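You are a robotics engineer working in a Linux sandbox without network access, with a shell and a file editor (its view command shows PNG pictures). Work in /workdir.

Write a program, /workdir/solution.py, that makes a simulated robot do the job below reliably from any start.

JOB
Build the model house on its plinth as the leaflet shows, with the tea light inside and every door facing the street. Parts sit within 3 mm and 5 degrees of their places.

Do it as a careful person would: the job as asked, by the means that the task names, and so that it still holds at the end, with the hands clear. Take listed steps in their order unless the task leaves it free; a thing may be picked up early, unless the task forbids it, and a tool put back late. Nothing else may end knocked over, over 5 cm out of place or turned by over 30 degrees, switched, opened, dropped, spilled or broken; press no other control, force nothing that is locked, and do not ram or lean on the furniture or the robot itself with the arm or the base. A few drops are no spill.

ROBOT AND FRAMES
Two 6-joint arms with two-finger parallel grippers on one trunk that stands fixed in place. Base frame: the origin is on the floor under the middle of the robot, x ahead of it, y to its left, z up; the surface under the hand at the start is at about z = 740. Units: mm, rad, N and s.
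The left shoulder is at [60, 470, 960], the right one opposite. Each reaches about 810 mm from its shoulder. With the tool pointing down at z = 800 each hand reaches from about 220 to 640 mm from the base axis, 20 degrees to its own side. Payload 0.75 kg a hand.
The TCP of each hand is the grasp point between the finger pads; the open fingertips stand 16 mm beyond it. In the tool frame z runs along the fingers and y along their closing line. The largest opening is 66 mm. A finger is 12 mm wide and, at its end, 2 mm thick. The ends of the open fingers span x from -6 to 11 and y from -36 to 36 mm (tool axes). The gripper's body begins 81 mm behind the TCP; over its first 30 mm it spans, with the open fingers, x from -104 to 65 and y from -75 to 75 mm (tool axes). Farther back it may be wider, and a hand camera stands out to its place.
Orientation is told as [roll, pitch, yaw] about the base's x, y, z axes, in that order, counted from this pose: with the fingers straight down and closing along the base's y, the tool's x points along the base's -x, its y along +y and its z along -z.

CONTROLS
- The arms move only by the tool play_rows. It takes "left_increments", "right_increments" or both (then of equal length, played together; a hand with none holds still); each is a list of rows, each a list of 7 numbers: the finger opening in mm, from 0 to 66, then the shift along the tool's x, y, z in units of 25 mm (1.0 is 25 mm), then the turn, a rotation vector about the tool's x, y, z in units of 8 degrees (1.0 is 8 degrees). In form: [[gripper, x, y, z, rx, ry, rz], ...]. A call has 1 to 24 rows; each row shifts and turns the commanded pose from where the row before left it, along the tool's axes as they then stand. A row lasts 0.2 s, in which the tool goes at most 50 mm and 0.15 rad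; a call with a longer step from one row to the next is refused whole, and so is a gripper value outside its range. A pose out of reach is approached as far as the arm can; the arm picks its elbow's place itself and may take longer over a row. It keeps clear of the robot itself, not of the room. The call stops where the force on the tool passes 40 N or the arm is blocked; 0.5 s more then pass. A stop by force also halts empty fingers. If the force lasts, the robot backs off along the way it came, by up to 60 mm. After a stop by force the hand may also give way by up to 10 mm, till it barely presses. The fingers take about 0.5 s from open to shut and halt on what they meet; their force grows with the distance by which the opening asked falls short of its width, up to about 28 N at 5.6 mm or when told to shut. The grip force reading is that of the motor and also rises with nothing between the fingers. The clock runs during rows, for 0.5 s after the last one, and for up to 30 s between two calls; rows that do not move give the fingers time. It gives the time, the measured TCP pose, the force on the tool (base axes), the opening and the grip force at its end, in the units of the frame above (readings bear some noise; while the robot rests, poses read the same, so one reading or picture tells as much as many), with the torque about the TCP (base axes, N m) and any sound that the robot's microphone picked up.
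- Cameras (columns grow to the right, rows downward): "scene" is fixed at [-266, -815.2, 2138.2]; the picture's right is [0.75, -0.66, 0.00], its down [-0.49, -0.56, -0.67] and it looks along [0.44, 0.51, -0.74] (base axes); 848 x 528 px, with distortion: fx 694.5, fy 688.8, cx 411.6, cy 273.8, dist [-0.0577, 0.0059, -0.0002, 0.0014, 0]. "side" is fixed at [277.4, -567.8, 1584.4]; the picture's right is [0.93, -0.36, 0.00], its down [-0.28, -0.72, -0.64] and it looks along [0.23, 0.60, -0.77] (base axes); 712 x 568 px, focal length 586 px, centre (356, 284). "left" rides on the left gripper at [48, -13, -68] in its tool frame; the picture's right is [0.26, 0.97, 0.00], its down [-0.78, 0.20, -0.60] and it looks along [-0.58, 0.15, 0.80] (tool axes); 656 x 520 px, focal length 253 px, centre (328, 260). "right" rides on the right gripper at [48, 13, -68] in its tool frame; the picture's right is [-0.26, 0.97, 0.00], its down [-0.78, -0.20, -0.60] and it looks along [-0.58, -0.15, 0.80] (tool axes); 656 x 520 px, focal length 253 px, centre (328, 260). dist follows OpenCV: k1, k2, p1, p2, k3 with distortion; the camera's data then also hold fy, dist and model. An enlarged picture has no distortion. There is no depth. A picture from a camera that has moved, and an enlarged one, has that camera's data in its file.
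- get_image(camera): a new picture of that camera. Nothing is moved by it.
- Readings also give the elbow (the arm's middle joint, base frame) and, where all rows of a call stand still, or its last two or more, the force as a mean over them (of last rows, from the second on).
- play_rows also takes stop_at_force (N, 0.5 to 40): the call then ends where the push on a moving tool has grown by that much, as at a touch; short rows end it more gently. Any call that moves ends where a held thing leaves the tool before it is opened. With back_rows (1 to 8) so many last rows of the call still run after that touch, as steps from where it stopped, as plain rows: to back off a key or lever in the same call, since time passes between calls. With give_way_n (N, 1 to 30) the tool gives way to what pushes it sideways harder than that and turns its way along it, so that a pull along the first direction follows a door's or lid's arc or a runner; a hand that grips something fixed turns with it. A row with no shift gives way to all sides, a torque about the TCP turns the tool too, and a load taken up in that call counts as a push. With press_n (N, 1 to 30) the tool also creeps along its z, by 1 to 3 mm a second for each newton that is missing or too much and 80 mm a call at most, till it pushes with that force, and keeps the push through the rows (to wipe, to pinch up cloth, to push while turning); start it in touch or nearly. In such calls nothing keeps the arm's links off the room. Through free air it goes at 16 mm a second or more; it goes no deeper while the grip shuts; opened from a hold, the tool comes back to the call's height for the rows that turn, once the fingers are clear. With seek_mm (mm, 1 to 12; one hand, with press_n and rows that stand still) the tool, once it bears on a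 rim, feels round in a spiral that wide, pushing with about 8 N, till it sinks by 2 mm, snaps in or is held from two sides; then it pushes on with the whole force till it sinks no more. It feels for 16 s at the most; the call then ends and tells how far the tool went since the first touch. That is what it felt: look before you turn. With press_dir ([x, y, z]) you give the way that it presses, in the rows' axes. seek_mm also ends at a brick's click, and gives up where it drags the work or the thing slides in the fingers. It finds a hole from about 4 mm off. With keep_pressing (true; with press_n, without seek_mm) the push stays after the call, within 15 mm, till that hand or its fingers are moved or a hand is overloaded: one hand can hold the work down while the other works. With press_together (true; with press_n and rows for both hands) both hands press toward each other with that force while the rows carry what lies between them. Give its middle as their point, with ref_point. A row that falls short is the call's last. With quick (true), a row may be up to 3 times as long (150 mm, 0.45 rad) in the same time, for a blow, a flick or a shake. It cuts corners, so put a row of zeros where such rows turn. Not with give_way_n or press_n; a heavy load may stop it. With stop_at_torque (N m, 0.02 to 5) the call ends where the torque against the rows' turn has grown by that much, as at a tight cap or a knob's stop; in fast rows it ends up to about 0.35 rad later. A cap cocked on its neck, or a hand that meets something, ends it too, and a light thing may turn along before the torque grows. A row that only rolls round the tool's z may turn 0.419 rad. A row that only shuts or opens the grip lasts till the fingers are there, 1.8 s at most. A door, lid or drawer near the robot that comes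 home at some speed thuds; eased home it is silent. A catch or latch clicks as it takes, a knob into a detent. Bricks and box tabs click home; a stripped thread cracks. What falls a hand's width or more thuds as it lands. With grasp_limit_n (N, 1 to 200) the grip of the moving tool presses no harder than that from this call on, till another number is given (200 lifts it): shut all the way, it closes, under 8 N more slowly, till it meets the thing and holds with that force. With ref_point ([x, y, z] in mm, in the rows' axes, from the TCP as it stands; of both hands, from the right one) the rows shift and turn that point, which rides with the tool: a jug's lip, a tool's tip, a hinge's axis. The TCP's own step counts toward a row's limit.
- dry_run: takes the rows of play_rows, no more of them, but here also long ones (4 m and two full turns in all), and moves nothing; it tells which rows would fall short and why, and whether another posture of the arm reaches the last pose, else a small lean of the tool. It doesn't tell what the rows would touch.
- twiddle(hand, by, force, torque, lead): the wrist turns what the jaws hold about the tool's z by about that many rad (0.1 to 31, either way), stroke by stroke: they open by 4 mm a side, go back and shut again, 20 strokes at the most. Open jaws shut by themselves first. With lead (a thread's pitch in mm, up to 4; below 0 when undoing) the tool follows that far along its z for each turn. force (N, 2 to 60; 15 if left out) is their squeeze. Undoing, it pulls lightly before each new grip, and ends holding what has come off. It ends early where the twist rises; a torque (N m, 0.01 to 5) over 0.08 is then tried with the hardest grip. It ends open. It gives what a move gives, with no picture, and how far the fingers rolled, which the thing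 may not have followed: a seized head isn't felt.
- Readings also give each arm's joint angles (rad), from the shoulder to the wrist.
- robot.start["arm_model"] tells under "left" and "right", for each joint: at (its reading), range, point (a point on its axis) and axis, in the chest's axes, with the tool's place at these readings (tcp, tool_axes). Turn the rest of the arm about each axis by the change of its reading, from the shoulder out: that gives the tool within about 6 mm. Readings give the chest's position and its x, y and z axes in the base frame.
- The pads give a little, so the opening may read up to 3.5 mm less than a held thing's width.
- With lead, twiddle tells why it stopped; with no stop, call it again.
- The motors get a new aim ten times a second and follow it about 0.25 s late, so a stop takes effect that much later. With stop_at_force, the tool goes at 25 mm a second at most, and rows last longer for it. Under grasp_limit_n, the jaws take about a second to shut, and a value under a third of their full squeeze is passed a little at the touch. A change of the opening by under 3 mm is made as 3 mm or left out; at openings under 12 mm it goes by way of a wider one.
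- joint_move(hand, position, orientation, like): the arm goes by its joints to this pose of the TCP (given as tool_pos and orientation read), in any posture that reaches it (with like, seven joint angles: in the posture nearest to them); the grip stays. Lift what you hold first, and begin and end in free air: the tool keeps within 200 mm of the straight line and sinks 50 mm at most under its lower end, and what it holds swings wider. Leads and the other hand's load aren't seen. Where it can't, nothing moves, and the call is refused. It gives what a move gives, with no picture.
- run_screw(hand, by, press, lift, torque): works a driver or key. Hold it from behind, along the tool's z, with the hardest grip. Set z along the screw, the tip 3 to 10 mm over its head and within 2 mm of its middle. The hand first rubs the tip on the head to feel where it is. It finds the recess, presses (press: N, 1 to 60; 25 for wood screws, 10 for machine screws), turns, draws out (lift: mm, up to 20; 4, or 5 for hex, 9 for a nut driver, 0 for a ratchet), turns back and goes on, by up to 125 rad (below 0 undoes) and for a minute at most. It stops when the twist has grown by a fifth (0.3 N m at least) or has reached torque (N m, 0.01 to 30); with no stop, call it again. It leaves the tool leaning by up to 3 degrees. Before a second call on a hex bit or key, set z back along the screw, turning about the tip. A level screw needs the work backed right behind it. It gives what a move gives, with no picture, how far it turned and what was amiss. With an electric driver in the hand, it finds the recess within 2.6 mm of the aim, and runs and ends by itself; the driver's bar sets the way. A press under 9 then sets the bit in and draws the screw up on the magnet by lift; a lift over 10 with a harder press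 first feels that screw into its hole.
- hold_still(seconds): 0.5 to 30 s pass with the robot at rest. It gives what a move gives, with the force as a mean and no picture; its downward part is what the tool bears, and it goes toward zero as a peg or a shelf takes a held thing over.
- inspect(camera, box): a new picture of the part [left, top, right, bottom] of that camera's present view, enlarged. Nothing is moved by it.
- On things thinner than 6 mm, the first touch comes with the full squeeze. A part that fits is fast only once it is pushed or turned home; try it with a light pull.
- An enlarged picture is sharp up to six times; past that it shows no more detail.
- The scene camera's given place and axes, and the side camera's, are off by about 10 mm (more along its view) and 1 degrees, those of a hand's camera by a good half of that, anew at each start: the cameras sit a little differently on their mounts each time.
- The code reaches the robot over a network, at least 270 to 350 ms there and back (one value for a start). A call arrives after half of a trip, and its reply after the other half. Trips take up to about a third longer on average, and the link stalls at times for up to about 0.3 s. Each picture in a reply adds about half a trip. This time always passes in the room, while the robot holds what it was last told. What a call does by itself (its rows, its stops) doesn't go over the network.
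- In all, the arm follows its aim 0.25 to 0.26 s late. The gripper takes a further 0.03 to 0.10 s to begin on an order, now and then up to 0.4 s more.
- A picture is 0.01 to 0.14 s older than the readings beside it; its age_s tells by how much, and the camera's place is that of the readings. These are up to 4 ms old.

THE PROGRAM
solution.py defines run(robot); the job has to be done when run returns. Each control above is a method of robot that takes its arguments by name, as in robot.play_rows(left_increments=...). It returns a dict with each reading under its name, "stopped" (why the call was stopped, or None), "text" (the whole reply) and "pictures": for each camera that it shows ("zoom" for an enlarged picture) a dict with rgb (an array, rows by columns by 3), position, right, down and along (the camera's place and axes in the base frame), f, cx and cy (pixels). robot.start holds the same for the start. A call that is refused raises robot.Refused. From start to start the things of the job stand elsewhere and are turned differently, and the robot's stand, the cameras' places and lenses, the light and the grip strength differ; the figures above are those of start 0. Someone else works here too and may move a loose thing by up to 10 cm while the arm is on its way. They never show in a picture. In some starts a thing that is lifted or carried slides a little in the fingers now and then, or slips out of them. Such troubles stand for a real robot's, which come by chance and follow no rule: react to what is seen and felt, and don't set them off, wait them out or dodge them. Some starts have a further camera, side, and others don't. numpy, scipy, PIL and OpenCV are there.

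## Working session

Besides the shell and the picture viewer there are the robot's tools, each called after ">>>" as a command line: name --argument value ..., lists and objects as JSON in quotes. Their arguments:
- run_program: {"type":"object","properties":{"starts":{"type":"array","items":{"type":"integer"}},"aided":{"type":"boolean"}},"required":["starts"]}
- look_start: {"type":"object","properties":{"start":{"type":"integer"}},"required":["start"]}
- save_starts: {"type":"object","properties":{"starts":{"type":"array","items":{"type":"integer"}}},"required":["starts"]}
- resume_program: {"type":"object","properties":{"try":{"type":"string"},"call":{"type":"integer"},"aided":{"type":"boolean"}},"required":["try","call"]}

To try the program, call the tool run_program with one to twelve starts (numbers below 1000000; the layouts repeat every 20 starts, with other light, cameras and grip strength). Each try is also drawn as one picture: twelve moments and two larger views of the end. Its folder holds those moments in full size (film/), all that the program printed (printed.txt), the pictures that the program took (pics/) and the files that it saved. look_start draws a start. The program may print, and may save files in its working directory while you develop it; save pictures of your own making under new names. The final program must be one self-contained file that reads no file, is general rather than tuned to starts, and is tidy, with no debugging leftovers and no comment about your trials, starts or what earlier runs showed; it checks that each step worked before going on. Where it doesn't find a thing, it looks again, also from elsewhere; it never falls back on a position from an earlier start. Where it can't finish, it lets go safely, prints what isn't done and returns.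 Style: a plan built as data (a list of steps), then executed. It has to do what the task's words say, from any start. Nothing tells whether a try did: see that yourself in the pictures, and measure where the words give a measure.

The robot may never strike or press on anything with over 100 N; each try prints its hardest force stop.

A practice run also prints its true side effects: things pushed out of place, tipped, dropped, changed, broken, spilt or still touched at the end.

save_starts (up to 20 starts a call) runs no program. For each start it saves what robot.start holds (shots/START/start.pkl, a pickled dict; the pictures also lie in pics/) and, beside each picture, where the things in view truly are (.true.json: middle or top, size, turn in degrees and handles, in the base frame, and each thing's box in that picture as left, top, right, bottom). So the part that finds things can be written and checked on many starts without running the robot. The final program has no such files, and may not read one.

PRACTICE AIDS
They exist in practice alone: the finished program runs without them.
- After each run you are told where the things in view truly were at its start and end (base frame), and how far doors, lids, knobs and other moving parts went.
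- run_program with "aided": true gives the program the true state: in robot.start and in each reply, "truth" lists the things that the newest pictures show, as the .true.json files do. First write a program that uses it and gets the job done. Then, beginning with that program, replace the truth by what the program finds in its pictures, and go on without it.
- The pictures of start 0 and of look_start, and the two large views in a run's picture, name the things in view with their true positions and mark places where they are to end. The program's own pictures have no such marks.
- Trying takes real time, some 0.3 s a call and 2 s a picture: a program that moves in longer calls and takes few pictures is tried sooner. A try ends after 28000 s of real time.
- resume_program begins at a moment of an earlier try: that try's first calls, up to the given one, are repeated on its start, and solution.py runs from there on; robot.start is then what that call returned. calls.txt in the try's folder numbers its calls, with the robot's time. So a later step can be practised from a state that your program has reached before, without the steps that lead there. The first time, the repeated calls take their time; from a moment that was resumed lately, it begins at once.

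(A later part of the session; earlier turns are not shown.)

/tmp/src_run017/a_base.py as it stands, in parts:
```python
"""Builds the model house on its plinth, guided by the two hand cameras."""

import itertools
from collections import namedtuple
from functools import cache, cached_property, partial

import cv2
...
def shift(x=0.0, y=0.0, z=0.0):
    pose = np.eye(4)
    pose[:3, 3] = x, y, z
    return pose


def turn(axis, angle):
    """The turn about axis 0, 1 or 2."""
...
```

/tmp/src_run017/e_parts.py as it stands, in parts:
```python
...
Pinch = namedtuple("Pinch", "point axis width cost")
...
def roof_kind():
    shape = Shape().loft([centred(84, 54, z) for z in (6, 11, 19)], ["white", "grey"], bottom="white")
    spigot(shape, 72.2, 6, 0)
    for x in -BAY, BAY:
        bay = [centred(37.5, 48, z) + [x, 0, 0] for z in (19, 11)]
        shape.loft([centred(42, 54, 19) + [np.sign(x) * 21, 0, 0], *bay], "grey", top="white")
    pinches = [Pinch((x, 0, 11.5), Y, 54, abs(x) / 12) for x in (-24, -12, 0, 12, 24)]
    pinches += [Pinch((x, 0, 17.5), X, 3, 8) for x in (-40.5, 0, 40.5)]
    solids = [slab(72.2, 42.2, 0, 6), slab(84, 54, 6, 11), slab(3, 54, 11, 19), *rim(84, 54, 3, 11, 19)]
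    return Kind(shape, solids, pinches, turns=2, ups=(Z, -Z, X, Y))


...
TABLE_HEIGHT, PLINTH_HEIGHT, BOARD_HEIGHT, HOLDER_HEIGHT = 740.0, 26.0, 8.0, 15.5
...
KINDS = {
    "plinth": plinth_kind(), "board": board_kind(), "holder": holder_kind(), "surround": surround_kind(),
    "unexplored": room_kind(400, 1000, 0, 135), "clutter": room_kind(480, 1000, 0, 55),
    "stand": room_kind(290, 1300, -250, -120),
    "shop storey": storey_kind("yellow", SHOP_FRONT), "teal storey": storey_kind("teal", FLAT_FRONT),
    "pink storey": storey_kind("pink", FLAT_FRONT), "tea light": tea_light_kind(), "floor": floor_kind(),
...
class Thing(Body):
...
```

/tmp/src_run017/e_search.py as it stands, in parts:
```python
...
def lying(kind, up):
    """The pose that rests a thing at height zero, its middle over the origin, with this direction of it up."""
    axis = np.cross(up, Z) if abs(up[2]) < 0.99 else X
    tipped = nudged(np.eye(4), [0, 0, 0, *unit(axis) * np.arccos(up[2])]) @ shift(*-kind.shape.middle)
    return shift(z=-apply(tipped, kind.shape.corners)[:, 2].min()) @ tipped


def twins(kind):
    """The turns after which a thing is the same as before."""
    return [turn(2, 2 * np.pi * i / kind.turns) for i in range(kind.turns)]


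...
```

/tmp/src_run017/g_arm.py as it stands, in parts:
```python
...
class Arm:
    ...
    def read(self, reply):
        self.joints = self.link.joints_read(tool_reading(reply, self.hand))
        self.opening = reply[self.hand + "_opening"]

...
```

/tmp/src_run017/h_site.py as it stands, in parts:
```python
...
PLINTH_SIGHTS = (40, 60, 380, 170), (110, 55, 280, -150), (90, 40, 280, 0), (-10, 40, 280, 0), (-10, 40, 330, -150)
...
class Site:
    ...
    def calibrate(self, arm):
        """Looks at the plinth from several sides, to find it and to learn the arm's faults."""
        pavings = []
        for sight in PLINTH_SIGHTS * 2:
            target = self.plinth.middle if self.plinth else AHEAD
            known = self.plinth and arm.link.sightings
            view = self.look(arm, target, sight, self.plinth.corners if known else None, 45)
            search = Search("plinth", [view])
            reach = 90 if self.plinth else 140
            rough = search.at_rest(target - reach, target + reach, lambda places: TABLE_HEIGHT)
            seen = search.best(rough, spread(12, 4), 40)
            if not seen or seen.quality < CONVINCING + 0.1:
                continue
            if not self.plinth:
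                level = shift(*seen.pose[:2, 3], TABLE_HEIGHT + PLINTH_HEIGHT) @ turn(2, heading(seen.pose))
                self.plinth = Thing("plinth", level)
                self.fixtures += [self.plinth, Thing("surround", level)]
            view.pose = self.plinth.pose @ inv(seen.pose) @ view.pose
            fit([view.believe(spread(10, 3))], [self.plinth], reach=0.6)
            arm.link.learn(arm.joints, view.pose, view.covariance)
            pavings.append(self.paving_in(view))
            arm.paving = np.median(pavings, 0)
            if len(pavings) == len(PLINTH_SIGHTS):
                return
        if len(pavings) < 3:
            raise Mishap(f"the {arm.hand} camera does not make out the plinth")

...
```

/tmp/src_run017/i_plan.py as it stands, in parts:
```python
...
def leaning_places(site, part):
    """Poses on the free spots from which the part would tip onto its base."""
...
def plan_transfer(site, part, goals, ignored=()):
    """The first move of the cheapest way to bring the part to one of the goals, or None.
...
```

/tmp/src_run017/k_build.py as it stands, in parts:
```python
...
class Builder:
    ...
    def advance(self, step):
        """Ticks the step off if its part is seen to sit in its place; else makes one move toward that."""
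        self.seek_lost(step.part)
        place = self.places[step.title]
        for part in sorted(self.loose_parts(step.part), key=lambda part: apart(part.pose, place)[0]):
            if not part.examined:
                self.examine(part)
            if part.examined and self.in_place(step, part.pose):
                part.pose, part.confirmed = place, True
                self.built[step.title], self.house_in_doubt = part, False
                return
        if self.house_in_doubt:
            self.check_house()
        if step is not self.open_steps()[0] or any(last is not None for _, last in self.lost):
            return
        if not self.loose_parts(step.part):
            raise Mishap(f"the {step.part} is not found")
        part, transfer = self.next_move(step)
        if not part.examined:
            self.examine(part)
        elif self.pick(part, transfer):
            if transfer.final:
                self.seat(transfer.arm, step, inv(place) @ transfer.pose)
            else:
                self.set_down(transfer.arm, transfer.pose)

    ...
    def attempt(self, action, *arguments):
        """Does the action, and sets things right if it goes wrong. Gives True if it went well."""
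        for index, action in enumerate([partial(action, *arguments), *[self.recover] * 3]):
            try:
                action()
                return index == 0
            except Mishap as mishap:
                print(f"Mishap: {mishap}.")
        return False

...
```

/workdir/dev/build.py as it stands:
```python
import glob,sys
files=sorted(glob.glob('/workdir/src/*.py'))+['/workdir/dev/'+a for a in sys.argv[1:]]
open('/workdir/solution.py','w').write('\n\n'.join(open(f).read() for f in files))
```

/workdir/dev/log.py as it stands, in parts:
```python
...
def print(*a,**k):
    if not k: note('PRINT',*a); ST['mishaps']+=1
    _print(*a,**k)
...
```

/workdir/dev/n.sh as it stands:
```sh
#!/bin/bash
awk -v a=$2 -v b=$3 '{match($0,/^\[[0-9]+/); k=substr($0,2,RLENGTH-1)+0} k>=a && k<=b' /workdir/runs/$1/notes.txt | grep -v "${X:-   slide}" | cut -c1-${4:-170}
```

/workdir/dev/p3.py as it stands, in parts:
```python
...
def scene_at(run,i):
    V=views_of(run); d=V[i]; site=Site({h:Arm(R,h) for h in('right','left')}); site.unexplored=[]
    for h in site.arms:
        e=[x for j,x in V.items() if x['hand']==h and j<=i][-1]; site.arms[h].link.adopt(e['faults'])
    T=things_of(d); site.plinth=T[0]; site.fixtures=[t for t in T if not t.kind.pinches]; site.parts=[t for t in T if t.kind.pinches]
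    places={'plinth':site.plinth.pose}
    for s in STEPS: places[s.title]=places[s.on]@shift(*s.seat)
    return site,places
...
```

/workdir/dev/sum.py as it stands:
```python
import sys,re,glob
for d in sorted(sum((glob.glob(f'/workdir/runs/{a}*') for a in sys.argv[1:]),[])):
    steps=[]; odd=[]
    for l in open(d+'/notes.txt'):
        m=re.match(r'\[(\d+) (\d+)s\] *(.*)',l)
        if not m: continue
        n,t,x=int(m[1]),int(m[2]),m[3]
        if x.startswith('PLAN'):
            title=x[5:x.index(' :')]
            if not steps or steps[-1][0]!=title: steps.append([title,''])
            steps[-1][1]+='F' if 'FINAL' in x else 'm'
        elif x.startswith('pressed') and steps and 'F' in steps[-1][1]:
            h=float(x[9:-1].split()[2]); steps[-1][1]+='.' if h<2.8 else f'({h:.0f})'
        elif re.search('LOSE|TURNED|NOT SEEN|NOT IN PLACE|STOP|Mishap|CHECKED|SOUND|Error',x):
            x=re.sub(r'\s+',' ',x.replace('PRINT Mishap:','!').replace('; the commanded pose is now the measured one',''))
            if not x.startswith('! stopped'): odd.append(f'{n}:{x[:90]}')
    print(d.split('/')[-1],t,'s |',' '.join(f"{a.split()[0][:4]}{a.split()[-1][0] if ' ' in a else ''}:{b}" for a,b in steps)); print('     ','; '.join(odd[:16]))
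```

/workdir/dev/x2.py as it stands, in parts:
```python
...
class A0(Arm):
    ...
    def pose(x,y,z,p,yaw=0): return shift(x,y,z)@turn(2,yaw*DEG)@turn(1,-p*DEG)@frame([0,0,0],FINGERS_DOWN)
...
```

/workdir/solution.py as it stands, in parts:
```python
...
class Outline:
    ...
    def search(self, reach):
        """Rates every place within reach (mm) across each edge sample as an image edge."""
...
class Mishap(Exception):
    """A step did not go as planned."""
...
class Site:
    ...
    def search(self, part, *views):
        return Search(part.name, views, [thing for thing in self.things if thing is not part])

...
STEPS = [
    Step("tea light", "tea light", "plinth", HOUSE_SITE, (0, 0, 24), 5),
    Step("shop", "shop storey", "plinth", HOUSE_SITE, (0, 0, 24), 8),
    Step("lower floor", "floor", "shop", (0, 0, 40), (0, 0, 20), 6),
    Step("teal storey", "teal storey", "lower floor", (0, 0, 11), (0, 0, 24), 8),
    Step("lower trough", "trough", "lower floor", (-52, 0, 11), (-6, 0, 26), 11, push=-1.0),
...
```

>>> run_program --starts '[38,20,27,30,31,33]' --aided true

```text
start 38: the program ran to its end; ended at 1816 s after 700 calls; force stops 0; side effects: none; picture: runs/017_start38/film.png
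truly, at the start (base frame, mm): tea light middle [442.0, 164.0, 763.0], turned -94.0 degrees; shop storey middle [538.0, 114.0, 771.0], turned -71.0 degrees; teal storey middle [667.0, 201.0, 771.0], turned 59.0 degrees; pink storey middle [635.0, 356.0, 770.0], turned -172.0 degrees; flower trough middle [636.0, 89.0, 763.0], turned 127.0 degrees; flower trough middle [558.0, 318.0, 763.0], turned -174.0 degrees; balcony floor middle [583.0, -164.0, 760.0], turned -63.0 degrees; balcony floor middle [658.0, -262.0, 760.0], turned 95.0 degrees; roof terrace middle [489.0, -288.0, 758.0], turned 176.0 degrees; stair hut middle [457.0, -118.0, 766.0], turned 174.0 degrees; water tank middle [469.0, -193.0, 769.0], turned -154.0 degrees; street lamp middle [623.0, -347.0, 811.0], turned -90.0 degrees; storey board middle [558.0, 218.0, 744.0], turned -90.0 degrees; street plinth middle [548.0, -22.0, 757.0], turned -90.0 degrees
truly, at the end (base frame, mm): tea light middle [570.0, -22.0, 784.0], turned 41.0 degrees; shop storey middle [570.0, -22.0, 789.0], turned -90.0 degrees; teal storey middle [570.0, -22.0, 840.0], turned -90.0 degrees; pink storey middle [570.0, -22.0, 891.0], turned -89.0 degrees; flower trough middle [518.0, -21.0, 883.0], turned -89.0 degrees; flower trough middle [519.0, -22.0, 832.0], turned 90.0 degrees; balcony floor middle [558.0, -22.0, 817.0], turned -90.0 degrees; balcony floor middle [558.0, -22.0, 868.0], turned -90.0 degrees; roof terrace middle [570.0, -21.0, 917.0], turned 91.0 degrees; stair hut middle [591.0, -21.0, 940.0], turned -89.0 degrees; water tank middle [550.0, -21.0, 940.0], turned -88.0 degrees; street lamp middle [498.0, -71.0, 813.0], turned 1.0 degrees; balcony board middle [558.0, -262.0, 752.0], turned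 -90.0 degrees; checked napkin middle [573.0, -483.0, 764.0], its own corners [[550.0, -582.0, 756.0], [613.0, -477.0, 740.0], [524.0, -388.0, 740.0], [470.0, -527.0, 741.0]], 24% lying open; storey board middle [558.0, 218.0, 744.0], turned -90.0 degrees; orange t-shirt middle [559.0, 506.0, 772.0], its own corners (two of the hem, then the upper outer ends) [[563.0, 427.0, 741.0], [555.0, 499.0, 741.0], [657.0, 555.0, 741.0], [482.0, 451.0, 741.0]], the middle of its top edge [581.0, 590.0, 745.0], 20% lying open
The house is built.

start 20: the program ran to its end; ended at 1727 s after 668 calls; force stops 0; side effects: none; picture: runs/017_start20/film.png
truly, at the start (base frame, mm): tea light middle [468.0, 336.0, 766.0], turned 155.0 degrees; shop storey middle [574.0, 116.0, 771.0], turned -90.0 degrees; teal storey middle [603.0, 218.0, 771.0], turned -90.0 degrees; pink storey middle [654.0, 324.0, 771.0], turned -67.0 degrees; flower trough middle [494.0, 228.0, 763.0], turned -146.0 degrees; flower trough middle [530.0, 332.0, 763.0], turned -127.0 degrees; balcony floor middle [601.0, -172.0, 760.0], turned -90.0 degrees; balcony floor middle [601.0, -262.0, 760.0], turned -90.0 degrees; roof terrace middle [513.0, -350.0, 758.0], turned -90.0 degrees; stair hut middle [467.0, -161.0, 770.0], turned 15.0 degrees; water tank middle [488.0, -262.0, 769.0], turned -90.0 degrees; street lamp middle [623.0, -347.0, 811.0], turned -90.0 degrees; storey board middle [558.0, 218.0, 744.0], turned -90.0 degrees; street plinth middle [548.0, -22.0, 757.0], turned -90.0 degrees; balcony board middle [558.0, -262.0, 752.0], turned -90.0 degrees; orange t-shirt middle [559.0, 506.0, 772.0], its own corners (two of the hem, then the upper outer ends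) [[563.0, 427.0, 741.0], [555.0, 499.0, 741.0], [657.0, 555.0, 741.0], [482.0, 451.0, 741.0]], the middle of its top edge [581.0, 590.0, 745.0], 20% lying open
truly, at the end (base frame, mm): tea light middle [570.0, -23.0, 784.0], turned 49.0 degrees; shop storey middle [570.0, -22.0, 789.0], turned -90.0 degrees; teal storey middle [570.0, -22.0, 840.0], turned -90.0 degrees; pink storey middle [571.0, -22.0, 891.0], turned -90.0 degrees; flower trough middle [519.0, -21.0, 832.0], turned -90.0 degrees; flower trough middle [519.0, -21.0, 883.0], turned 90.0 degrees; balcony floor middle [559.0, -22.0, 868.0], turned -90.0 degrees; balcony floor middle [558.0, -22.0, 817.0], turned -90.0 degrees; roof terrace middle [570.0, -22.0, 917.0], turned -91.0 degrees; stair hut middle [591.0, -23.0, 940.0], turned -90.0 degrees; water tank middle [550.0, -22.0, 940.0], turned -91.0 degrees; street lamp middle [498.0, -70.0, 813.0], turned 2.0 degrees; balcony board middle [558.0, -262.0, 752.0], turned -90.0 degrees; orange t-shirt middle [559.0, 506.0, 772.0], its own corners (two of the hem, then the upper outer ends) [[563.0, 427.0, 741.0], [555.0, 499.0, 741.0], [657.0, 555.0, 741.0], [482.0, 451.0, 741.0]], the middle of its top edge [581.0, 590.0, 745.0], 20% lying open; storey board middle [558.0, 218.0, 744.0], turned -90.0 degrees; checked napkin middle [573.0, -484.0, 765.0], its own corners [[550.0, -581.0, 762.0], [614.0, -478.0, 740.0], [524.0, -388.0, 740.0], [470.0, -527.0, 741.0]], 24% lying open
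The house is built.

start 27: the program ran to its end; ended at 1647 s after 631 calls; force stops 0; side effects: none; picture: runs/017_start27/film.png
truly, at the start (base frame, mm): tea light middle [442.0, 330.0, 762.0], turned -147.0 degrees; shop storey middle [618.0, 192.0, 771.0], turned 166.0 degrees; teal storey middle [637.0, 280.0, 771.0], turned -90.0 degrees; pink storey middle [534.0, 326.0, 771.0], turned -150.0 degrees; flower trough middle [498.0, 218.0, 763.0], turned -90.0 degrees; flower trough middle [459.0, 109.0, 763.0], turned -71.0 degrees; balcony floor middle [609.0, -169.0, 759.0], turned -96.0 degrees; balcony floor middle [599.0, -259.0, 759.0], turned -96.0 degrees; roof terrace middle [502.0, -337.0, 757.0], turned -96.0 degrees; stair hut middle [447.0, -144.0, 766.0], turned -79.0 degrees; water tank middle [499.0, -254.0, 769.0], turned -22.0 degrees; street lamp middle [612.0, -346.0, 810.0], turned -96.0 degrees; street plinth middle [548.0, -22.0, 757.0], turned -90.0 degrees; storey board middle [558.0, 218.0, 744.0], turned -90.0 degrees; balcony board middle [557.0, -254.0, 752.0], turned -96.0 degrees
truly, at the end (base frame, mm): tea light middle [571.0, -22.0, 784.0], turned -4.0 degrees; shop storey middle [570.0, -22.0, 789.0], turned -90.0 degrees; teal storey middle [571.0, -21.0, 840.0], turned -90.0 degrees; pink storey middle [571.0, -21.0, 891.0], turned -90.0 degrees; flower trough middle [520.0, -22.0, 883.0], turned -90.0 degrees; flower trough middle [519.0, -21.0, 832.0], turned -89.0 degrees; balcony floor middle [559.0, -22.0, 817.0], turned -90.0 degrees; balcony floor middle [559.0, -21.0, 868.0], turned -90.0 degrees; roof terrace middle [571.0, -22.0, 917.0], turned -90.0 degrees; stair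 hut middle [591.0, -22.0, 940.0], turned -90.0 degrees; water tank middle [551.0, -22.0, 940.0], turned -90.0 degrees; street lamp middle [498.0, -70.0, 813.0], turned -90.0 degrees; balcony board middle [556.0, -254.0, 752.0], turned -96.0 degrees; storey board middle [558.0, 218.0, 744.0], turned -90.0 degrees; checked napkin middle [572.0, -486.0, 765.0], its own corners [[546.0, -581.0, 759.0], [614.0, -477.0, 740.0], [524.0, -388.0, 740.0], [469.0, -525.0, 742.0]], 24% lying open; orange t-shirt middle [559.0, 506.0, 772.0], its own corners (two of the hem, then the upper outer ends) [[563.0, 427.0, 741.0], [555.0, 499.0, 741.0], [657.0, 555.0, 741.0], [482.0, 451.0, 741.0]], the middle of its top edge [581.0, 590.0, 745.0], 20% lying open
The house is built.

start 30: the program ran to its end; ended at 1798 s after 697 calls; force stops 0; side effects: none; picture: runs/017_start30/film.png
truly, at the start (base frame, mm): tea light middle [497.0, 106.0, 766.0], turned -129.0 degrees; shop storey middle [594.0, 146.0, 771.0], turned -23.0 degrees; teal storey middle [591.0, 243.0, 771.0], turned -80.0 degrees; pink storey middle [599.0, 354.0, 771.0], turned 138.0 degrees; flower trough middle [465.0, 229.0, 763.0], turned -112.0 degrees; flower trough middle [459.0, 349.0, 763.0], turned 81.0 degrees; balcony floor middle [571.0, -153.0, 760.0], turned 59.0 degrees; balcony floor middle [601.0, -262.0, 760.0], turned -90.0 degrees; roof terrace middle [513.0, -350.0, 758.0], turned -90.0 degrees; stair hut middle [461.0, -195.0, 770.0], turned 18.0 degrees; water tank middle [488.0, -262.0, 769.0], turned -90.0 degrees; street lamp middle [623.0, -347.0, 811.0], turned -90.0 degrees; street plinth middle [548.0, -22.0, 757.0], turned -90.0 degrees; balcony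 board middle [558.0, -262.0, 752.0], turned -90.0 degrees; storey board middle [547.0, 235.0, 744.0], turned -80.0 degrees
truly, at the end (base frame, mm): tea light middle [570.0, -22.0, 784.0], turned 177.0 degrees; shop storey middle [570.0, -22.0, 789.0], turned -90.0 degrees; teal storey middle [571.0, -21.0, 840.0], turned -89.0 degrees; pink storey middle [571.0, -21.0, 891.0], turned -90.0 degrees; flower trough middle [520.0, -22.0, 832.0], turned 90.0 degrees; flower trough middle [519.0, -22.0, 883.0], turned -90.0 degrees; balcony floor middle [559.0, -21.0, 868.0], turned -90.0 degrees; balcony floor middle [559.0, -21.0, 817.0], turned -90.0 degrees; roof terrace middle [571.0, -21.0, 917.0], turned 90.0 degrees; stair hut middle [592.0, -21.0, 940.0], turned -90.0 degrees; water tank middle [551.0, -20.0, 940.0], turned -90.0 degrees; street lamp middle [498.0, -70.0, 813.0], turned 0.0 degrees; balcony board middle [558.0, -262.0, 752.0], turned -90.0 degrees; checked napkin middle [573.0, -484.0, 764.0], its own corners [[554.0, -579.0, 752.0], [615.0, -478.0, 740.0], [524.0, -388.0, 740.0], [470.0, -526.0, 741.0]], 24% lying open; storey board middle [547.0, 235.0, 744.0], turned -80.0 degrees; orange t-shirt middle [559.0, 506.0, 772.0], its own corners (two of the hem, then the upper outer ends) [[563.0, 427.0, 741.0], [555.0, 499.0, 741.0], [657.0, 555.0, 741.0], [482.0, 451.0, 741.0]], the middle of its top edge [581.0, 590.0, 745.0], 20% lying open
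The house is built.

start 31: the program ran to its end; ended at 1628 s after 612 calls; force stops 0; side effects: none; picture: runs/017_start31/film.png
truly, at the start (base frame, mm): tea light middle [439.0, 293.0, 762.0], turned 151.0 degrees; shop storey middle [471.0, 195.0, 771.0], turned 100.0 degrees; teal storey middle [642.0, 206.0, 771.0], turned -84.0 degrees; pink storey middle [671.0, 293.0, 770.0], turned 0.0 degrees; flower trough middle [599.0, 356.0, 762.0], turned -140.0 degrees; flower trough middle [519.0, 310.0, 763.0], turned 169.0 degrees; balcony floor middle [609.0, -166.0, 759.0], turned 67.0 degrees; balcony floor middle [595.0, -250.0, 759.0], turned -92.0 degrees; roof terrace middle [504.0, -335.0, 757.0], turned -92.0 degrees; stair hut middle [438.0, -143.0, 767.0], turned 49.0 degrees; water tank middle [466.0, -215.0, 769.0], turned 59.0 degrees; street lamp middle [614.0, -336.0, 810.0], turned -92.0 degrees; storey board middle [558.0, 218.0, 744.0], turned -90.0 degrees; orange t-shirt middle [559.0, 506.0, 772.0], its own corners (two of the hem, then the upper outer ends) [[563.0, 427.0, 741.0], [555.0, 499.0, 741.0], [657.0, 555.0, 741.0], [482.0, 451.0, 741.0]], the middle of its top edge [581.0, 590.0, 745.0], 20% lying open; street plinth middle [548.0, -22.0, 757.0], turned -90.0 degrees; balcony board middle [552.0, -248.0, 752.0], turned -92.0 degrees
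truly, at the end (base frame, mm): tea light middle [570.0, -21.0, 784.0], turned -50.0 degrees; shop storey middle [570.0, -22.0, 789.0], turned -90.0 degrees; teal storey middle [569.0, -22.0, 840.0], turned -90.0 degrees; pink storey middle [569.0, -22.0, 891.0], turned -90.0 degrees; flower trough middle [518.0, -21.0, 883.0], turned -90.0 degrees; flower trough middle [518.0, -23.0, 832.0], turned 90.0 degrees; balcony floor middle [557.0, -22.0, 868.0], turned -90.0 degrees; balcony floor middle [557.0, -22.0, 817.0], turned -90.0 degrees; roof terrace middle [570.0, -22.0, 917.0], turned 90.0 degrees; stair hut middle [590.0, -21.0, 940.0], turned -89.0 degrees; water tank middle [550.0, -21.0, 940.0], turned 90.0 degrees; street lamp middle [498.0, -70.0, 812.0], turned -90.0 degrees; balcony board middle [552.0, -248.0, 752.0], turned -92.0 degrees; checked napkin middle [572.0, -486.0, 765.0], its own corners [[547.0, -581.0, 759.0], [614.0, -477.0, 740.0], [524.0, -388.0, 740.0], [469.0, -525.0, 742.0]], 24% lying open; storey board middle [558.0, 218.0, 744.0], turned -90.0 degrees; orange t-shirt middle [559.0, 506.0, 772.0], its own corners (two of the hem, then the upper outer ends) [[563.0, 427.0, 741.0], [555.0, 499.0, 741.0], [657.0, 555.0, 741.0], [482.0, 451.0, 741.0]], the middle of its top edge [581.0, 590.0, 745.0], 20% lying open
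The house is built.

start 33: the program ran to its end; ended at 1751 s after 662 calls; force stops 0; side effects: none; picture: runs/017_start33/film.png
truly, at the start (base frame, mm): tea light middle [459.0, 103.0, 766.0], turned 23.0 degrees; shop storey middle [586.0, 136.0, 771.0], turned -92.0 degrees; teal storey middle [589.0, 224.0, 771.0], turned -92.0 degrees; pink storey middle [622.0, 303.0, 771.0], turned -101.0 degrees; flower trough middle [535.0, 323.0, 763.0], turned -179.0 degrees; flower trough middle [458.0, 345.0, 763.0], turned -12.0 degrees; balcony floor middle [610.0, -136.0, 759.0], turned 85.0 degrees; balcony floor middle [582.0, -247.0, 759.0], turned 176.0 degrees; roof terrace middle [521.0, -344.0, 757.0], turned -93.0 degrees; stair hut middle [515.0, -140.0, 769.0], turned 72.0 degrees; water tank middle [504.0, -244.0, 769.0], turned -177.0 degrees; street lamp middle [631.0, -347.0, 810.0], turned -93.0 degrees; street plinth middle [548.0, -22.0, 757.0], turned -90.0 degrees; balcony board middle [571.0, -258.0, 752.0], turned -93.0 degrees
truly, at the end (base frame, mm): tea light middle [570.0, -21.0, 784.0], turned -41.0 degrees; shop storey middle [570.0, -22.0, 789.0], turned -90.0 degrees; teal storey middle [570.0, -21.0, 840.0], turned -90.0 degrees; pink storey middle [571.0, -21.0, 891.0], turned -91.0 degrees; flower trough middle [519.0, -20.0, 883.0], turned 89.0 degrees; flower trough middle [519.0, -22.0, 832.0], turned -91.0 degrees; balcony floor middle [558.0, -21.0, 868.0], turned -91.0 degrees; balcony floor middle [558.0, -21.0, 817.0], turned -90.0 degrees; roof terrace middle [571.0, -21.0, 917.0], turned -91.0 degrees; stair hut middle [592.0, -22.0, 940.0], turned -90.0 degrees; water tank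 middle [551.0, -21.0, 940.0], turned 89.0 degrees; street lamp middle [498.0, -70.0, 813.0], turned 1.0 degrees; balcony board middle [571.0, -258.0, 752.0], turned -93.0 degrees; storey board middle [544.0, 226.0, 744.0], turned -92.0 degrees; orange t-shirt middle [559.0, 506.0, 772.0], its own corners (two of the hem, then the upper outer ends) [[563.0, 427.0, 741.0], [555.0, 499.0, 741.0], [657.0, 555.0, 741.0], [482.0, 451.0, 741.0]], the middle of its top edge [581.0, 590.0, 745.0], 20% lying open; checked napkin middle [572.0, -486.0, 765.0], its own corners [[547.0, -581.0, 759.0], [614.0, -476.0, 740.0], [522.0, -389.0, 740.0], [469.0, -525.0, 742.0]], 24% lying open
The house is built.
```

```bash
cd /workdir && python3 dev/sum.py 017 | sed -E 's/[0-9]+:TURNED [^;]*;//g'; grep -h " last " runs/017*/notes.txt | awk '{for(i=1;i<=NF;i++) if($i ~ /^-?[0-9.]+\/[0-9.]+$/){split($i,a,"/"); print a[2], $0}}' | sort -n | head -12 | cut -c1-170
```

```text
017_start20 1727 s | teal:F(4). shop:mF. lowef:F. teals:mF. lowet:F. uppef:mF. pinks:mF. uppet:mF. roof:mF. staih:mF. watet:F. strel:F.
       667:CHECKED house, open: [] view181
017_start27 1647 s | teal:F(4)(5)(5). shop:mF. lowef:F. teals:mF. lowet:F. uppef:F. pinks:mF. uppet:F. roof:F. staih:mF. watet:F(7). strel:F.
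        630:CHECKED house, open: [] view166
017_start30 1797 s | teal:F. shop:mF. lowef:F. teals:mF. lowet:mF. uppef:mF. pinks:mF(8). uppet:mF. roof:mF. staih:mF. watet:F(7)(7)(8). strel:F.
      185:LOSE teal storey [591.8 242.5 770.6] y10 t0 view58; 696:CHECKED house, open: [] view191
017_start31 1627 s | teal:F. shop:mF. lowef:F. teals:F. lowet:F. uppef:mF. pinks:mF. uppet:mF. roof:mF. staih:mF. watet:F. strel:F.
      611:CHECKED house, open: [] view174
017_start33 1750 s | teal:F. shop:mF. lowef:mmF. teals:mF. lowet:F. uppef:mF. pinks:mF. uppet:mF. roof:F. staih:mF. watet:F(7). strel:F.
       661:CHECKED house, open: [] view187
017_start38 1816 s | teal:F. shop:mF. lowef:mF. teals:mF. lowet:mF. uppef:mF. pinks:mF. uppet:mF. roof:F. staih:mF. watet:F. strel:F.
      687:CHECKED house, open: ['lower trough'] view186; 699:CHECKED house, open: [] view190
0.18 [150 486s]  view50 last floor -0.21/0.18 moved [0.3 0.7 0.2] [-0.2  0.2  0.6]
0.67 [304 879s]  view87 last floor 0.78/0.67 moved [-0.3  0.   0.2] [-0.1  0.1 -0. ]
0.74 [346 960s]  view98 last floor 0.77/0.74 moved [0.2 0.2 0.1] [-0.  -0.1 -0.2]
0.76 [163 533s]  view56 last floor 0.74/0.76 moved [-0.2  0.   0.1] [0.1 0.1 0. ]
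0.76 [170 512s]  view51 last floor 0.79/0.76 moved [ 0.3  0.1 -0.2] [ 0.1 -0.2 -0. ]
0.76 [314 913s]  view98 last floor 0.83/0.76 moved [ 0.   0.1 -0.1] [-0.1 -0.1  0. ]
0.77 [298 883s]  view93 last floor 0.85/0.77 moved [0.2 0.  0.1] [-0.2 -0.1  0. ]
0.77 [553 1449s]  view154 last hut 0.82/0.77 moved [ 0.1  0.  -0.2] [ 0.5  0.8 -0.5]
0.78 [167 529s]  view50 last floor 0.89/0.78 moved [-0.1 -0.1  0.2] [-0.2  0.1 -0. ]
0.78 [223 656s]  view63 last teal storey 0.84/0.78 moved [-0.3 -0.1  0. ] [ 0.  0. -0.]
0.78 [226 659s]  view66 last teal storey 0.93/0.78 moved [ 0.1 -0.1  0.2] [0.2 0.1 0. ]
0.78 [255 799s]  view80 last floor 0.78/0.78 moved [ 0.4 -0.1  0. ] [ 0.  -0.4  0. ]
```

View /workdir/runs/017_start38/film.png

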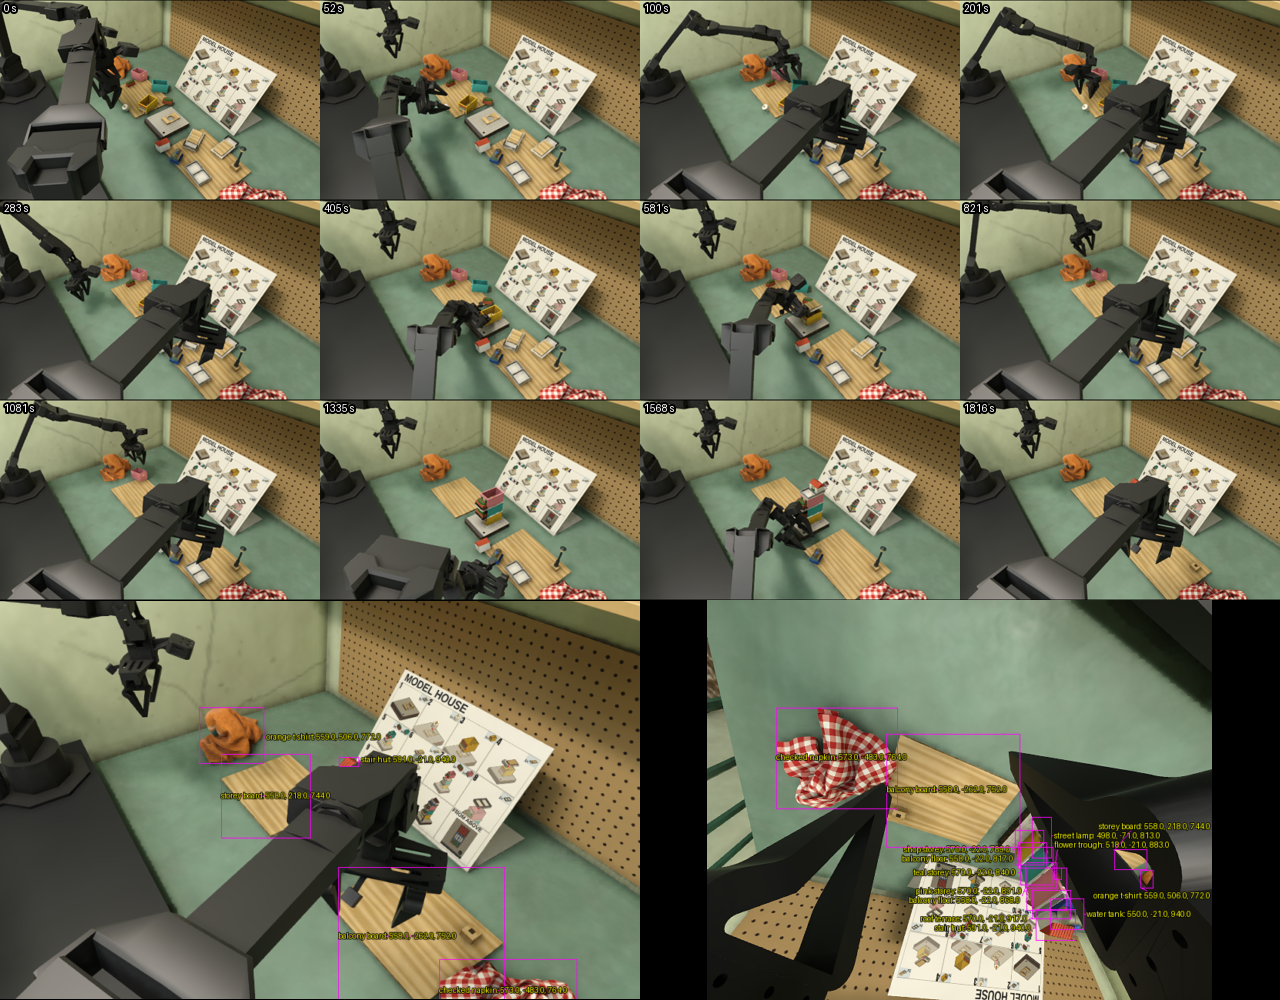

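```bash
cd /workdir && cat dev/p7.py; sed -n 1,40p dev/p3.py; python3 - <<'E'
import glob
for f in sorted(glob.glob('/workdir/src/*.py')):
    for i,l in enumerate(open(f),1):
        if len(l.rstrip('\n'))>120: print(f,i,len(l))
E
python3 -m pyflakes --version 2>&1 | head -1
```

```text
from p3 import *
site,places=scene_at('015_start18',43); site.parts=[p for p in site.parts if p.name in('shop storey','tea light')]
T=site.plinth.pose@shift(z=-PLINTH_HEIGHT)
for name,title in ('floor','lower floor'),('roof','roof'),('tank','water tank'),('trough','lower trough'),('hut','stair hut'),('tea light','tea light'),('teal storey','teal storey'):
    k=KINDS[name]
    for up in list(k.ups[1:])+([-Z] if name in('tank',) else []):
        part=Thing(name,T@shift(-150,-120)@turn(2,0.5)@lying(k,up)); keep=site.parts; site.parts=([] if name=='tea light' else keep)+[part]; t0=time.time()
        tr=plan_transfer(site,part,[places[title]@t for t in twins(k)]); txt=f'{tr.cost:.0f}' if tr else 'none'
        if not tr:
            tr=plan_transfer(site,part,leaning_places(site,part)); txt+=f' lean {tr.cost:.0f} w{tr.grasp.width} {tr.final} tilt {np.degrees(np.arccos(tr.pose[2,2])):.0f}' if tr else ' NO LEAN'
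        print(name,up.astype(int),txt,f'{time.time()-t0:.0f}s',end=' | ',flush=True); site.parts=keep
    print()
from lab import *
st=pickle.load(open('shots/0/start.pkl','rb'))
class R: start=st
def scene_at(run,i):
    V=views_of(run); d=V[i]; site=Site({h:Arm(R,h) for h in('right','left')}); site.unexplored=[]
    for h in site.arms:
        e=[x for j,x in V.items() if x['hand']==h and j<=i][-1]; site.arms[h].link.adopt(e['faults'])
    T=things_of(d); site.plinth=T[0]; site.fixtures=[t for t in T if not t.kind.pinches]; site.parts=[t for t in T if t.kind.pinches]
    places={'plinth':site.plinth.pose}
    for s in STEPS: places[s.title]=places[s.on]@shift(*s.seat)
    return site,places
f=lambda T:f"{np.degrees(np.arccos(-T[2,2])):.0f}{'^' if T[2,0]>0 else 'v'}"
def starts(site,part):
    G=grasps_of(part.name); others=site.obstacles(but=part); out=[]
    for arm in site.arms.values():
        for sk in SKEWS:
            tools=skewed(part.pose@np.array([g.tool for g in G]),sk); c=posture_costs(arm,tools); ok=np.flatnonzero(np.isfinite(c)); good=[]
            for i in ok:
                w=workable(arm.link.joints_for(np.array([backed(tools[i]),shift(z=40)@tools[i]]))).all()
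                r=best_opening(arm,tools[i],G[i].width,part,others)[0]
                good.append((round(r,1),bool(w),G[i].width,tuple((G[i].tool@[*PAD,1])[:3].round()),f(tools[i])))
            good.sort(reverse=True); print(arm.hand,round(sk/DEG),len(ok),sum(g[0]>=LEAST_ROOM and g[1] for g in good),[tuple(map(str,g)) and f"{g[0]} {g[1]} w{g[2]} {[int(x) for x in g[3]]} {g[4]}" for g in good[:3]])
if __name__=='__main__':
    site,places=scene_at(sys.argv[1],int(sys.argv[2])); step=[s for s in STEPS if s.title==sys.argv[3]][0]
    part=[p for p in site.parts if p.name==step.part][-1]; goals=[places[step.title]@t for t in twins(part.kind)]
    t0=time.time(); tr=plan_transfer(site,part,goals); print(tr and (tr.arm.hand,tr.cost,tr.final),time.time()-t0)
    starts(site,part)
python3.13: No module named pyflakes
```

```bash
cd /workdir && python3 - <<'E'
p='src/e_parts.py'; s=open(p).read()
s=s.replace("""    pinches += [Pinch((x, 0, 17.5), X, 3, 8) for x in (-40.5, 0, 40.5)]
""","""    pinches += [Pinch((x, 0, 17.5), X, 3, 8) for x in (-40.5, 0, 40.5)]
    pinches += [Pinch((0, y, 9.5), Z, 19, 6) for y in (-15, 15)]
""")
open(p,'w').write(s)
E
cat dev/lab.py | head -30; time python3 dev/p7.py
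```

```text
from common import *
load('a_','b_','c_','d_','e_','f_','g_','h_','i_','j_',g=globals())
NAMES={'flower trough':'trough','balcony floor':'floor','roof terrace':'roof','stair hut':'hut','water tank':'tank','street lamp':'lamp','storey board':'board','balcony board':'board'}
def truth(s):
    T={}
    for f in sorted(glob.glob(f'/workdir/shots/{s%20}/pics/*.true.json')):
        for t in json.load(open(f))['things']: T[(t['name'],tuple(t['centre']))]=t
    out=[]
    for t in T.values():
        n=NAMES.get(t['name'],t['name'])
        if n not in KINDS: continue
        k=KINDS[n]; c=np.array(t['centre']); mid=k.shape.middle.copy()
        if n=='floor': mid[2]=11.75
        if n in('hut','tank','trough'): mid[2]=t['size'][2]/2
        if n=='board': c[2]=744
        th=Thing(n,shift(*c)@turn(2,(t['yaw']+90)*DEG)@shift(*-mid)); th.tilt=t.get('tilt',0); th.centre=c; out.append(th)
        if n=='lamp': h=Thing('holder',th.pose@shift(z=-2)); h.tilt=0; h.centre=h.middle; out.append(h)
    return out
def mkview(link,p):
    v=View(p['pic'],link.camera(p['joints']),screens=[(FINGER_SCREEN,inv(link.true_mount)@s) for s in finger_seats(p['opening'])]); v.joints=p['joints']; v.h=p['h']; v.tag=p['tag']; return v
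PL=shift(548,-22,766)
def unpack(p):
    v=View(p['pic'],p['pose'],screens=[(FINGER_SCREEN,s) for s in p['seats']],paving=p['paving']); return v
KIT=['shop storey','teal storey','pink storey','trough','trough','tea light','hut','tank','lamp','roof','floor','floor']
def overlay(v,things,k=1):
    return draw(v,[Outline(v,t,things) for t in things if t.name not in('surround','unexplored')],k)
def views_of(run):
    out={}
    with open(f'/workdir/runs/{run}/log.pkl','rb') as f:
        while True:
floor [ 0  0 -1] none lean 32 w54 False tilt 180 7s | floor [0 1 0] 59 3s | floor [ 0 -1  0] 41 1s | 
roof [ 0  0 -1] none lean 38 w54 False tilt 180 32s | roof [1 0 0] 14 0s | roof [0 1 0] 23 0s | 
tank [0 1 0] 17 1s | tank [1 0 0] 14 0s | tank [ 0  0 -1] 33 2s | 
trough [1 0 0] 15 1s | trough [0 1 0] 13 0s | trough [ 0  0 -1] 28 2s | 
hut [0 1 0] 33 2s | hut [ 0 -1  0] 25 0s | hut [1 0 0] 34 1s | hut [-1  0  0] 15 0s | 
tea light [1 0 0] 17 2s | 
teal storey [ 0  0 -1] 30 3s | teal storey [0 1 0] 31 1s | teal storey [ 0 -1  0] 26 1s | teal storey [1 0 0] 29 3s | teal storey [-1  0  0] 14 1s | 
real	1m6.867s
user	0m59.558s
sys	0m0.602s
```

```bash
cd /workdir && cat > dev/p8.py <<'E'
from p3 import *
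site,places=scene_at('015_start18',43); site.parts=[p for p in site.parts if p.name in('shop storey','tea light')]
T=site.plinth.pose@shift(z=-PLINTH_HEIGHT); keep=site.parts
for name,title in ('floor','lower floor'),('roof','roof'):
  for at in shift(-150,-120)@turn(2,0.5),shift(20,-200,8)@turn(2,2.0):
    k=KINDS[name]; part=Thing(name,T@at@lying(k,-Z)); site.parts=keep+[part]
    for i in range(5):
        tr=plan_transfer(site,part,[places[title]@t for t in twins(k)]); how='direct'
        if not tr: tr=plan_transfer(site,part,leaning_places(site,part)); how='lean'
        if not tr: print('NONE'); break
        print(name,how,f'{tr.cost:.0f} w{tr.grasp.width} {tr.arm.hand} final {tr.final} tilt {np.degrees(np.arccos(tr.pose[2,2])):.0f}',f(part.pose@tr.grasp.tool),f(tr.pose@tr.grasp.tool),flush=True)
        part.pose=tr.pose
        if tr.final: break
E
time python3 dev/p8.py
```

```text
floor lean 32 w54 right final False tilt 180 0v 0v
floor lean 16 w54 right final True tilt 60 40^ 80v
floor lean 23 w54 right final True tilt 60 30^ 90v
roof lean 38 w54 right final False tilt 180 0v 0v
roof lean 21 w54 right final True tilt 60 40^ 80v
roof lean 33 w54 right final True tilt 60 40^ 80v
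real	0m59.078s
user	0m56.807s
sys	0m0.307s
```

```bash
cd /workdir && python3 dev/build.py && python3 - <<'E'
import ast,re,collections
s=open('solution.py').read(); t=ast.parse(s)
uses=collections.Counter()
for n in ast.walk(t):
    if isinstance(n,ast.Name) and isinstance(n.ctx,ast.Load): uses[n.id]+=1
    if isinstance(n,ast.Attribute) and isinstance(n.ctx,ast.Load): uses[n.attr]+=1
defs=set()
for n in ast.walk(t):
    if isinstance(n,(ast.FunctionDef,ast.ClassDef)): defs.add(n.name)
    if isinstance(n,ast.Name) and isinstance(n.ctx,ast.Store): defs.add(n.id)
    if isinstance(n,ast.Attribute) and isinstance(n.ctx,ast.Store): defs.add(n.attr)
    if isinstance(n,ast.arg): defs.add(n.arg)
    if isinstance(n,ast.alias): defs.add(n.asname or n.name)
print('unused',[d for d in defs if not uses[d]])
# per-function unused locals
for f in ast.walk(t):
    if isinstance(f,ast.FunctionDef):
        st={n.id for n in ast.walk(f) if isinstance(n,ast.Name) and isinstance(n.ctx,ast.Store)}|{a.arg for a in f.args.args}
        ld={n.id for n in ast.walk(f) if isinstance(n,ast.Name) and isinstance(n.ctx,ast.Load)}
        u=st-ld-{'_','self'}
        if u: print(f.name,u)
print(len(s.splitlines()),max(map(len,s.splitlines())))
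print([l for l in s.splitlines() if re.search(r'truth|open\(|debug|start \d|trial|run \d',l)])
E
```

```text
unused ['_', 'run']
2104 120
['        """Improves each pose by trial, while its lowest corner rises or sinks by the leeway at most."""']
```

```bash
cd /workdir && for r in 30 27 33; do n=$(grep "PLAN water tank" runs/017_start$r/notes.txt | tail -1 | sed -E 's/^\[([0-9]+).*/\1/'); echo == $r; X=zzz dev/n.sh 017_start$r $n $((n+70)) 150 | sed -n '/fingers 0/,/IN PLACE/p' | grep -v "   slide" | cut -c1-140; done
```

```text
== 30
[607 1582s]   fingers 0 -> 46.1
[609 1584s]  view173 hand tank 0.32/0.85 slid [-1.2 -0.1 -0.2] [-0.2  0.5 -0.2]
[612 1590s]  view174 hand tank 0.42/0.83 slid [-0.1 -0.  -0. ] [-0.2 -0.1 -0.1]
[612 1590s]   support [0. 0. 0.] [0. 0. 0.] reckoned [ 0.9  0.7 -0.3] [ 0.1 -0.1  0.7]
[618 1601s]   pressed [1.9 0.3 6.8]
[622 1606s]  view175 hand tank 0.41/0.83 slid [-0.  0.  0.] [-0.1 -0.1 -0.1]
[622 1606s]   support [0. 0. 0.] [0. 0. 0.] reckoned [ 2.7  0.9 -0.5] [ 0.1 -0.   0.7]
[628 1618s]   pressed [1.2 0.9 6.9]
[632 1623s]  view176 hand tank 0.40/0.83 slid [ 0.  0. -0.] [-0.   0.1 -0. ]
[632 1623s]   support [0. 0. 0.] [0. 0. 0.] reckoned [ 2.8  1.4 -0.3] [ 0.1 -0.1  0.5]
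[637 1632s]   pressed [1.5 0.9 8.2]
[641 1637s]  view177 hand tank 0.39/0.82 slid [-0. -0. -0.] [-0.  -0.1  0. ]
[641 1637s]   support [0. 0. 0.] [0. 0. 0.] reckoned [ 2.6  1.6 -0.4] [ 0.1 -0.   0.5]
[647 1648s]   pressed [0.4 0.7 0.8]
[650 1653s]   fingers 66.0 -> 66.1
[656 1671s]  view179 tank 0.56/0.81 moved [-0.3 -0.9 -1.2] [-0.1  0.5 -0.7]
[656 1671s]  IN PLACE water tank [0.8 1.6 0.1] [-0.   0.1 -0.1]
== 27
[550 1462s]   fingers 0 -> 46.2
[552 1464s]  view150 hand tank 0.58/0.83 slid [-1.1 -0.  -0.2] [0.3 0.8 0.1]
[556 1479s]  view151 hand tank 0.44/0.82 slid [ 0.1 -0.  -0. ] [ 0.2 -0.  -0. ]
[556 1479s]   support [0. 0. 0.] [0. 0. 0.] reckoned [ 1.5  1.3 -0.9] [ 0.  -0.1 -0.5]
[561 1488s]   pressed [1.6 1.3 7.4]
[565 1494s]  view152 hand tank 0.46/0.81 slid [-0. -0.  0.] [0.  0.1 0.1]
[565 1494s]   support [0. 0. 0.] [0. 0. 0.] reckoned [ 2.5  1.8 -0.9] [ 0.  -0.1 -0.3]
[576 1512s]   pressed [1.1 1.2 1.2]
[580 1520s]   fingers 66.0 -> 65.9
[586 1538s]  view154 tank 0.56/0.79 moved [ 0.2 -0.  -2.4] [-0.7  0.5  0.7]
[586 1538s]  IN PLACE water tank [0.7 0.3 0.1] [0.  0.2 0.4]
[601 1572s]   fingers 0 -> 10.3
[603 1574s]  view161 hand lamp 0.48/0.79 slid [1.1 0.  3.3] [ 0.1 -0.7 -0.1]
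[603 1574s]   peg roll 5.8
[606 1583s]  view162 hand lamp 0.63/0.80 slid [-0.   0.  -0.1] [-0.   0.2  0. ]
[606 1583s]   peg roll -1.8
[606 1583s]   support [0. 0. 0.] [0. 0. 0.] reckoned [-0.3  0.1 -0.2] [ 0.   0.1 -0. ]
== 33
[591 1561s]   fingers 0 -> 46.2
[593 1563s]  view171 hand tank 0.60/0.80 slid [ 1.  -0.2  0.7] [-0.4  0.7  0.5]
[597 1578s]  view172 hand tank 0.51/0.81 slid [ 0.1  0.1 -0.1] [-0.1 -0.1 -0.1]
[597 1578s]   support [0. 0. 0.] [0. 0. 0.] reckoned [ 0.8  0.3 -0.6] [ 0.1 -0.  -0.3]
[602 1587s]   pressed [1.5 0.8 6.9]
[606 1592s]  view173 hand tank 0.51/0.81 slid [-0. -0. -0.] [ 0.1 -0.1  0. ]
[606 1592s]   support [0. 0. 0.] [0. 0. 0.] reckoned [ 1.6  0.7 -0.5] [ 0.1 -0.1 -0.6]
[610 1600s]   pressed [-0.2  0.6  0.9]
[613 1606s]   fingers 63.0 -> 63.1
[619 1625s]  view175 tank 0.53/0.80 moved [-0.3 -0.1 -2.2] [-0.2 -0.  -0.6]
[619 1625s]  IN PLACE water tank [1.2 0.7 0.2] [-0.  -0.3 -0.8]
[635 1675s]   fingers 0 -> 10.5
[637 1677s]  view182 hand lamp 0.71/0.80 slid [ 0.  -0.4 -0.1] [ 0.1 -0.4 -0. ]
[637 1677s]   peg roll 0.2
[640 1688s]  view183 hand lamp 0.81/0.80 slid [-0.   0.1  0. ] [-0.1  0.1  0.1]
[640 1688s]   peg roll -0.1
[640 1688s]   support [0. 0. 0.] [0. 0. 0.] reckoned [-0.1  0.1  0.2] [ 0.1  0.1 -0. ]
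[647 1700s]   pressed [0.8 1.1 0.1]
[650 1705s]   fingers 27.0 -> 26.5
```

```bash
cd /workdir && python3 - <<'E'
def sub(p,a,b):
    s=open(p).read(); assert s.count(a)==1,(p,a); open(p,'w').write(s.replace(a,b))
sub('src/k_build.py','''else makes one move toward that."""
''','''else makes one move toward that."""
        if self.working.load:
            raise Mishap(f"the {self.working.hand} hand is not free")
''')
sub('src/k_build.py','''        """Does the action, and sets things right if it goes wrong. Gives True if it went well."""
''','''        """Does the action; after any fault the hand is freed before anything else. Gives True if it went well."""
''')
sub('src/k_build.py','''            except Mishap as mishap:
                print(f"Mishap: {mishap}.")
''','''            except Exception as fault:
                print(f"{type(fault).__name__}: {fault}.")
''')
sub('src/e_search.py','Improves each pose by trial, while','Improves each pose by random steps, while')
sub('src/h_site.py','''        for sight in PLINTH_SIGHTS * 2:
''','''        for looks, sight in enumerate(PLINTH_SIGHTS * 2):
''')
sub('src/h_site.py','reach = 90 if self.plinth else 140\n','reach = 90 if self.plinth else 140 + 15 * looks\n')
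sub('src/a_base.py','''"""Builds the model house on its plinth, guided by the two hand cameras."""
''','''"""Builds the model house on its plinth, guided by the two hand cameras.

The leaflet's order is the list STEPS. The parts are found by fitting their shapes to pictures, each is brought
to its place by way of as many regrasps as it needs, and a step counts as done only once it is seen to be.
"""
''')
E
python3 dev/build.py && python3 -c "
import time;t=time.time();exec(open('solution.py').read());print('loads',time.time()-t)" && awk 'length>120' solution.py; rm -rf /tmp/src_run018 && cp -r src /tmp/src_run018 && cp solution.py /tmp/final_018.py; tail -45 solution.py
```

```text
loads 0.8055996894836426
            part, grip, width = arm.load
            part.pose, arm.load = arm.tool @ grip, None
            self.lost.append((part.name, part.middle))
            self.house_in_doubt |= np.linalg.norm((part.middle - site.plinth.middle)[:2]) < 150
            arm.set_fingers(max(arm.opening, width) + 6)
        self.withdraw(arm, backed(arm.tool, 50))

    def withdraw(self, arm, goal):
        """Slides the tool to the goal if it is close to something and has more room there."""
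        here, there = (clearance(arm.cloud(), [tool], self.site.obstacles(), 20) for tool in (arm.tool, goal))
        if there > here and workable(arm.link.joints_for(goal), -0.05):
            arm.slide(goal)

    # -- The whole job

    def attempt(self, action, *arguments):
        """Does the action; after any fault the hand is freed before anything else. Gives True if it went well."""
        for index, action in enumerate([partial(action, *arguments), *[self.recover] * 3]):
            try:
                action()
                return index == 0
            except Exception as fault:
                print(f"{type(fault).__name__}: {fault}.")
        return False

    def build(self):
        """Works through the steps in their order, checks the whole house, and mends what is amiss."""
        patience = {step.title: MOVES_PER_STEP for step in STEPS}
        for checks_left in range(FINAL_CHECKS, -1, -1):
            while self.open_steps():
                step = self.open_steps()[0]
                patience[step.title] -= 1 if self.attempt(self.advance, step) else 2
                if patience[step.title] < 0 and step.title not in self.built:
                    return
            if checks_left and self.attempt(self.check_house) and not self.open_steps():
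                return


def run(robot):
    builder = Builder(robot)
    if any(builder.attempt(builder.explore) for _ in range(3)):
        builder.build()
    builder.attempt(builder.use, None)
    undone = [step.title for step in builder.open_steps()]
    print(f"Not done: {', '.join(undone)}." if undone else "The house is built.")
```

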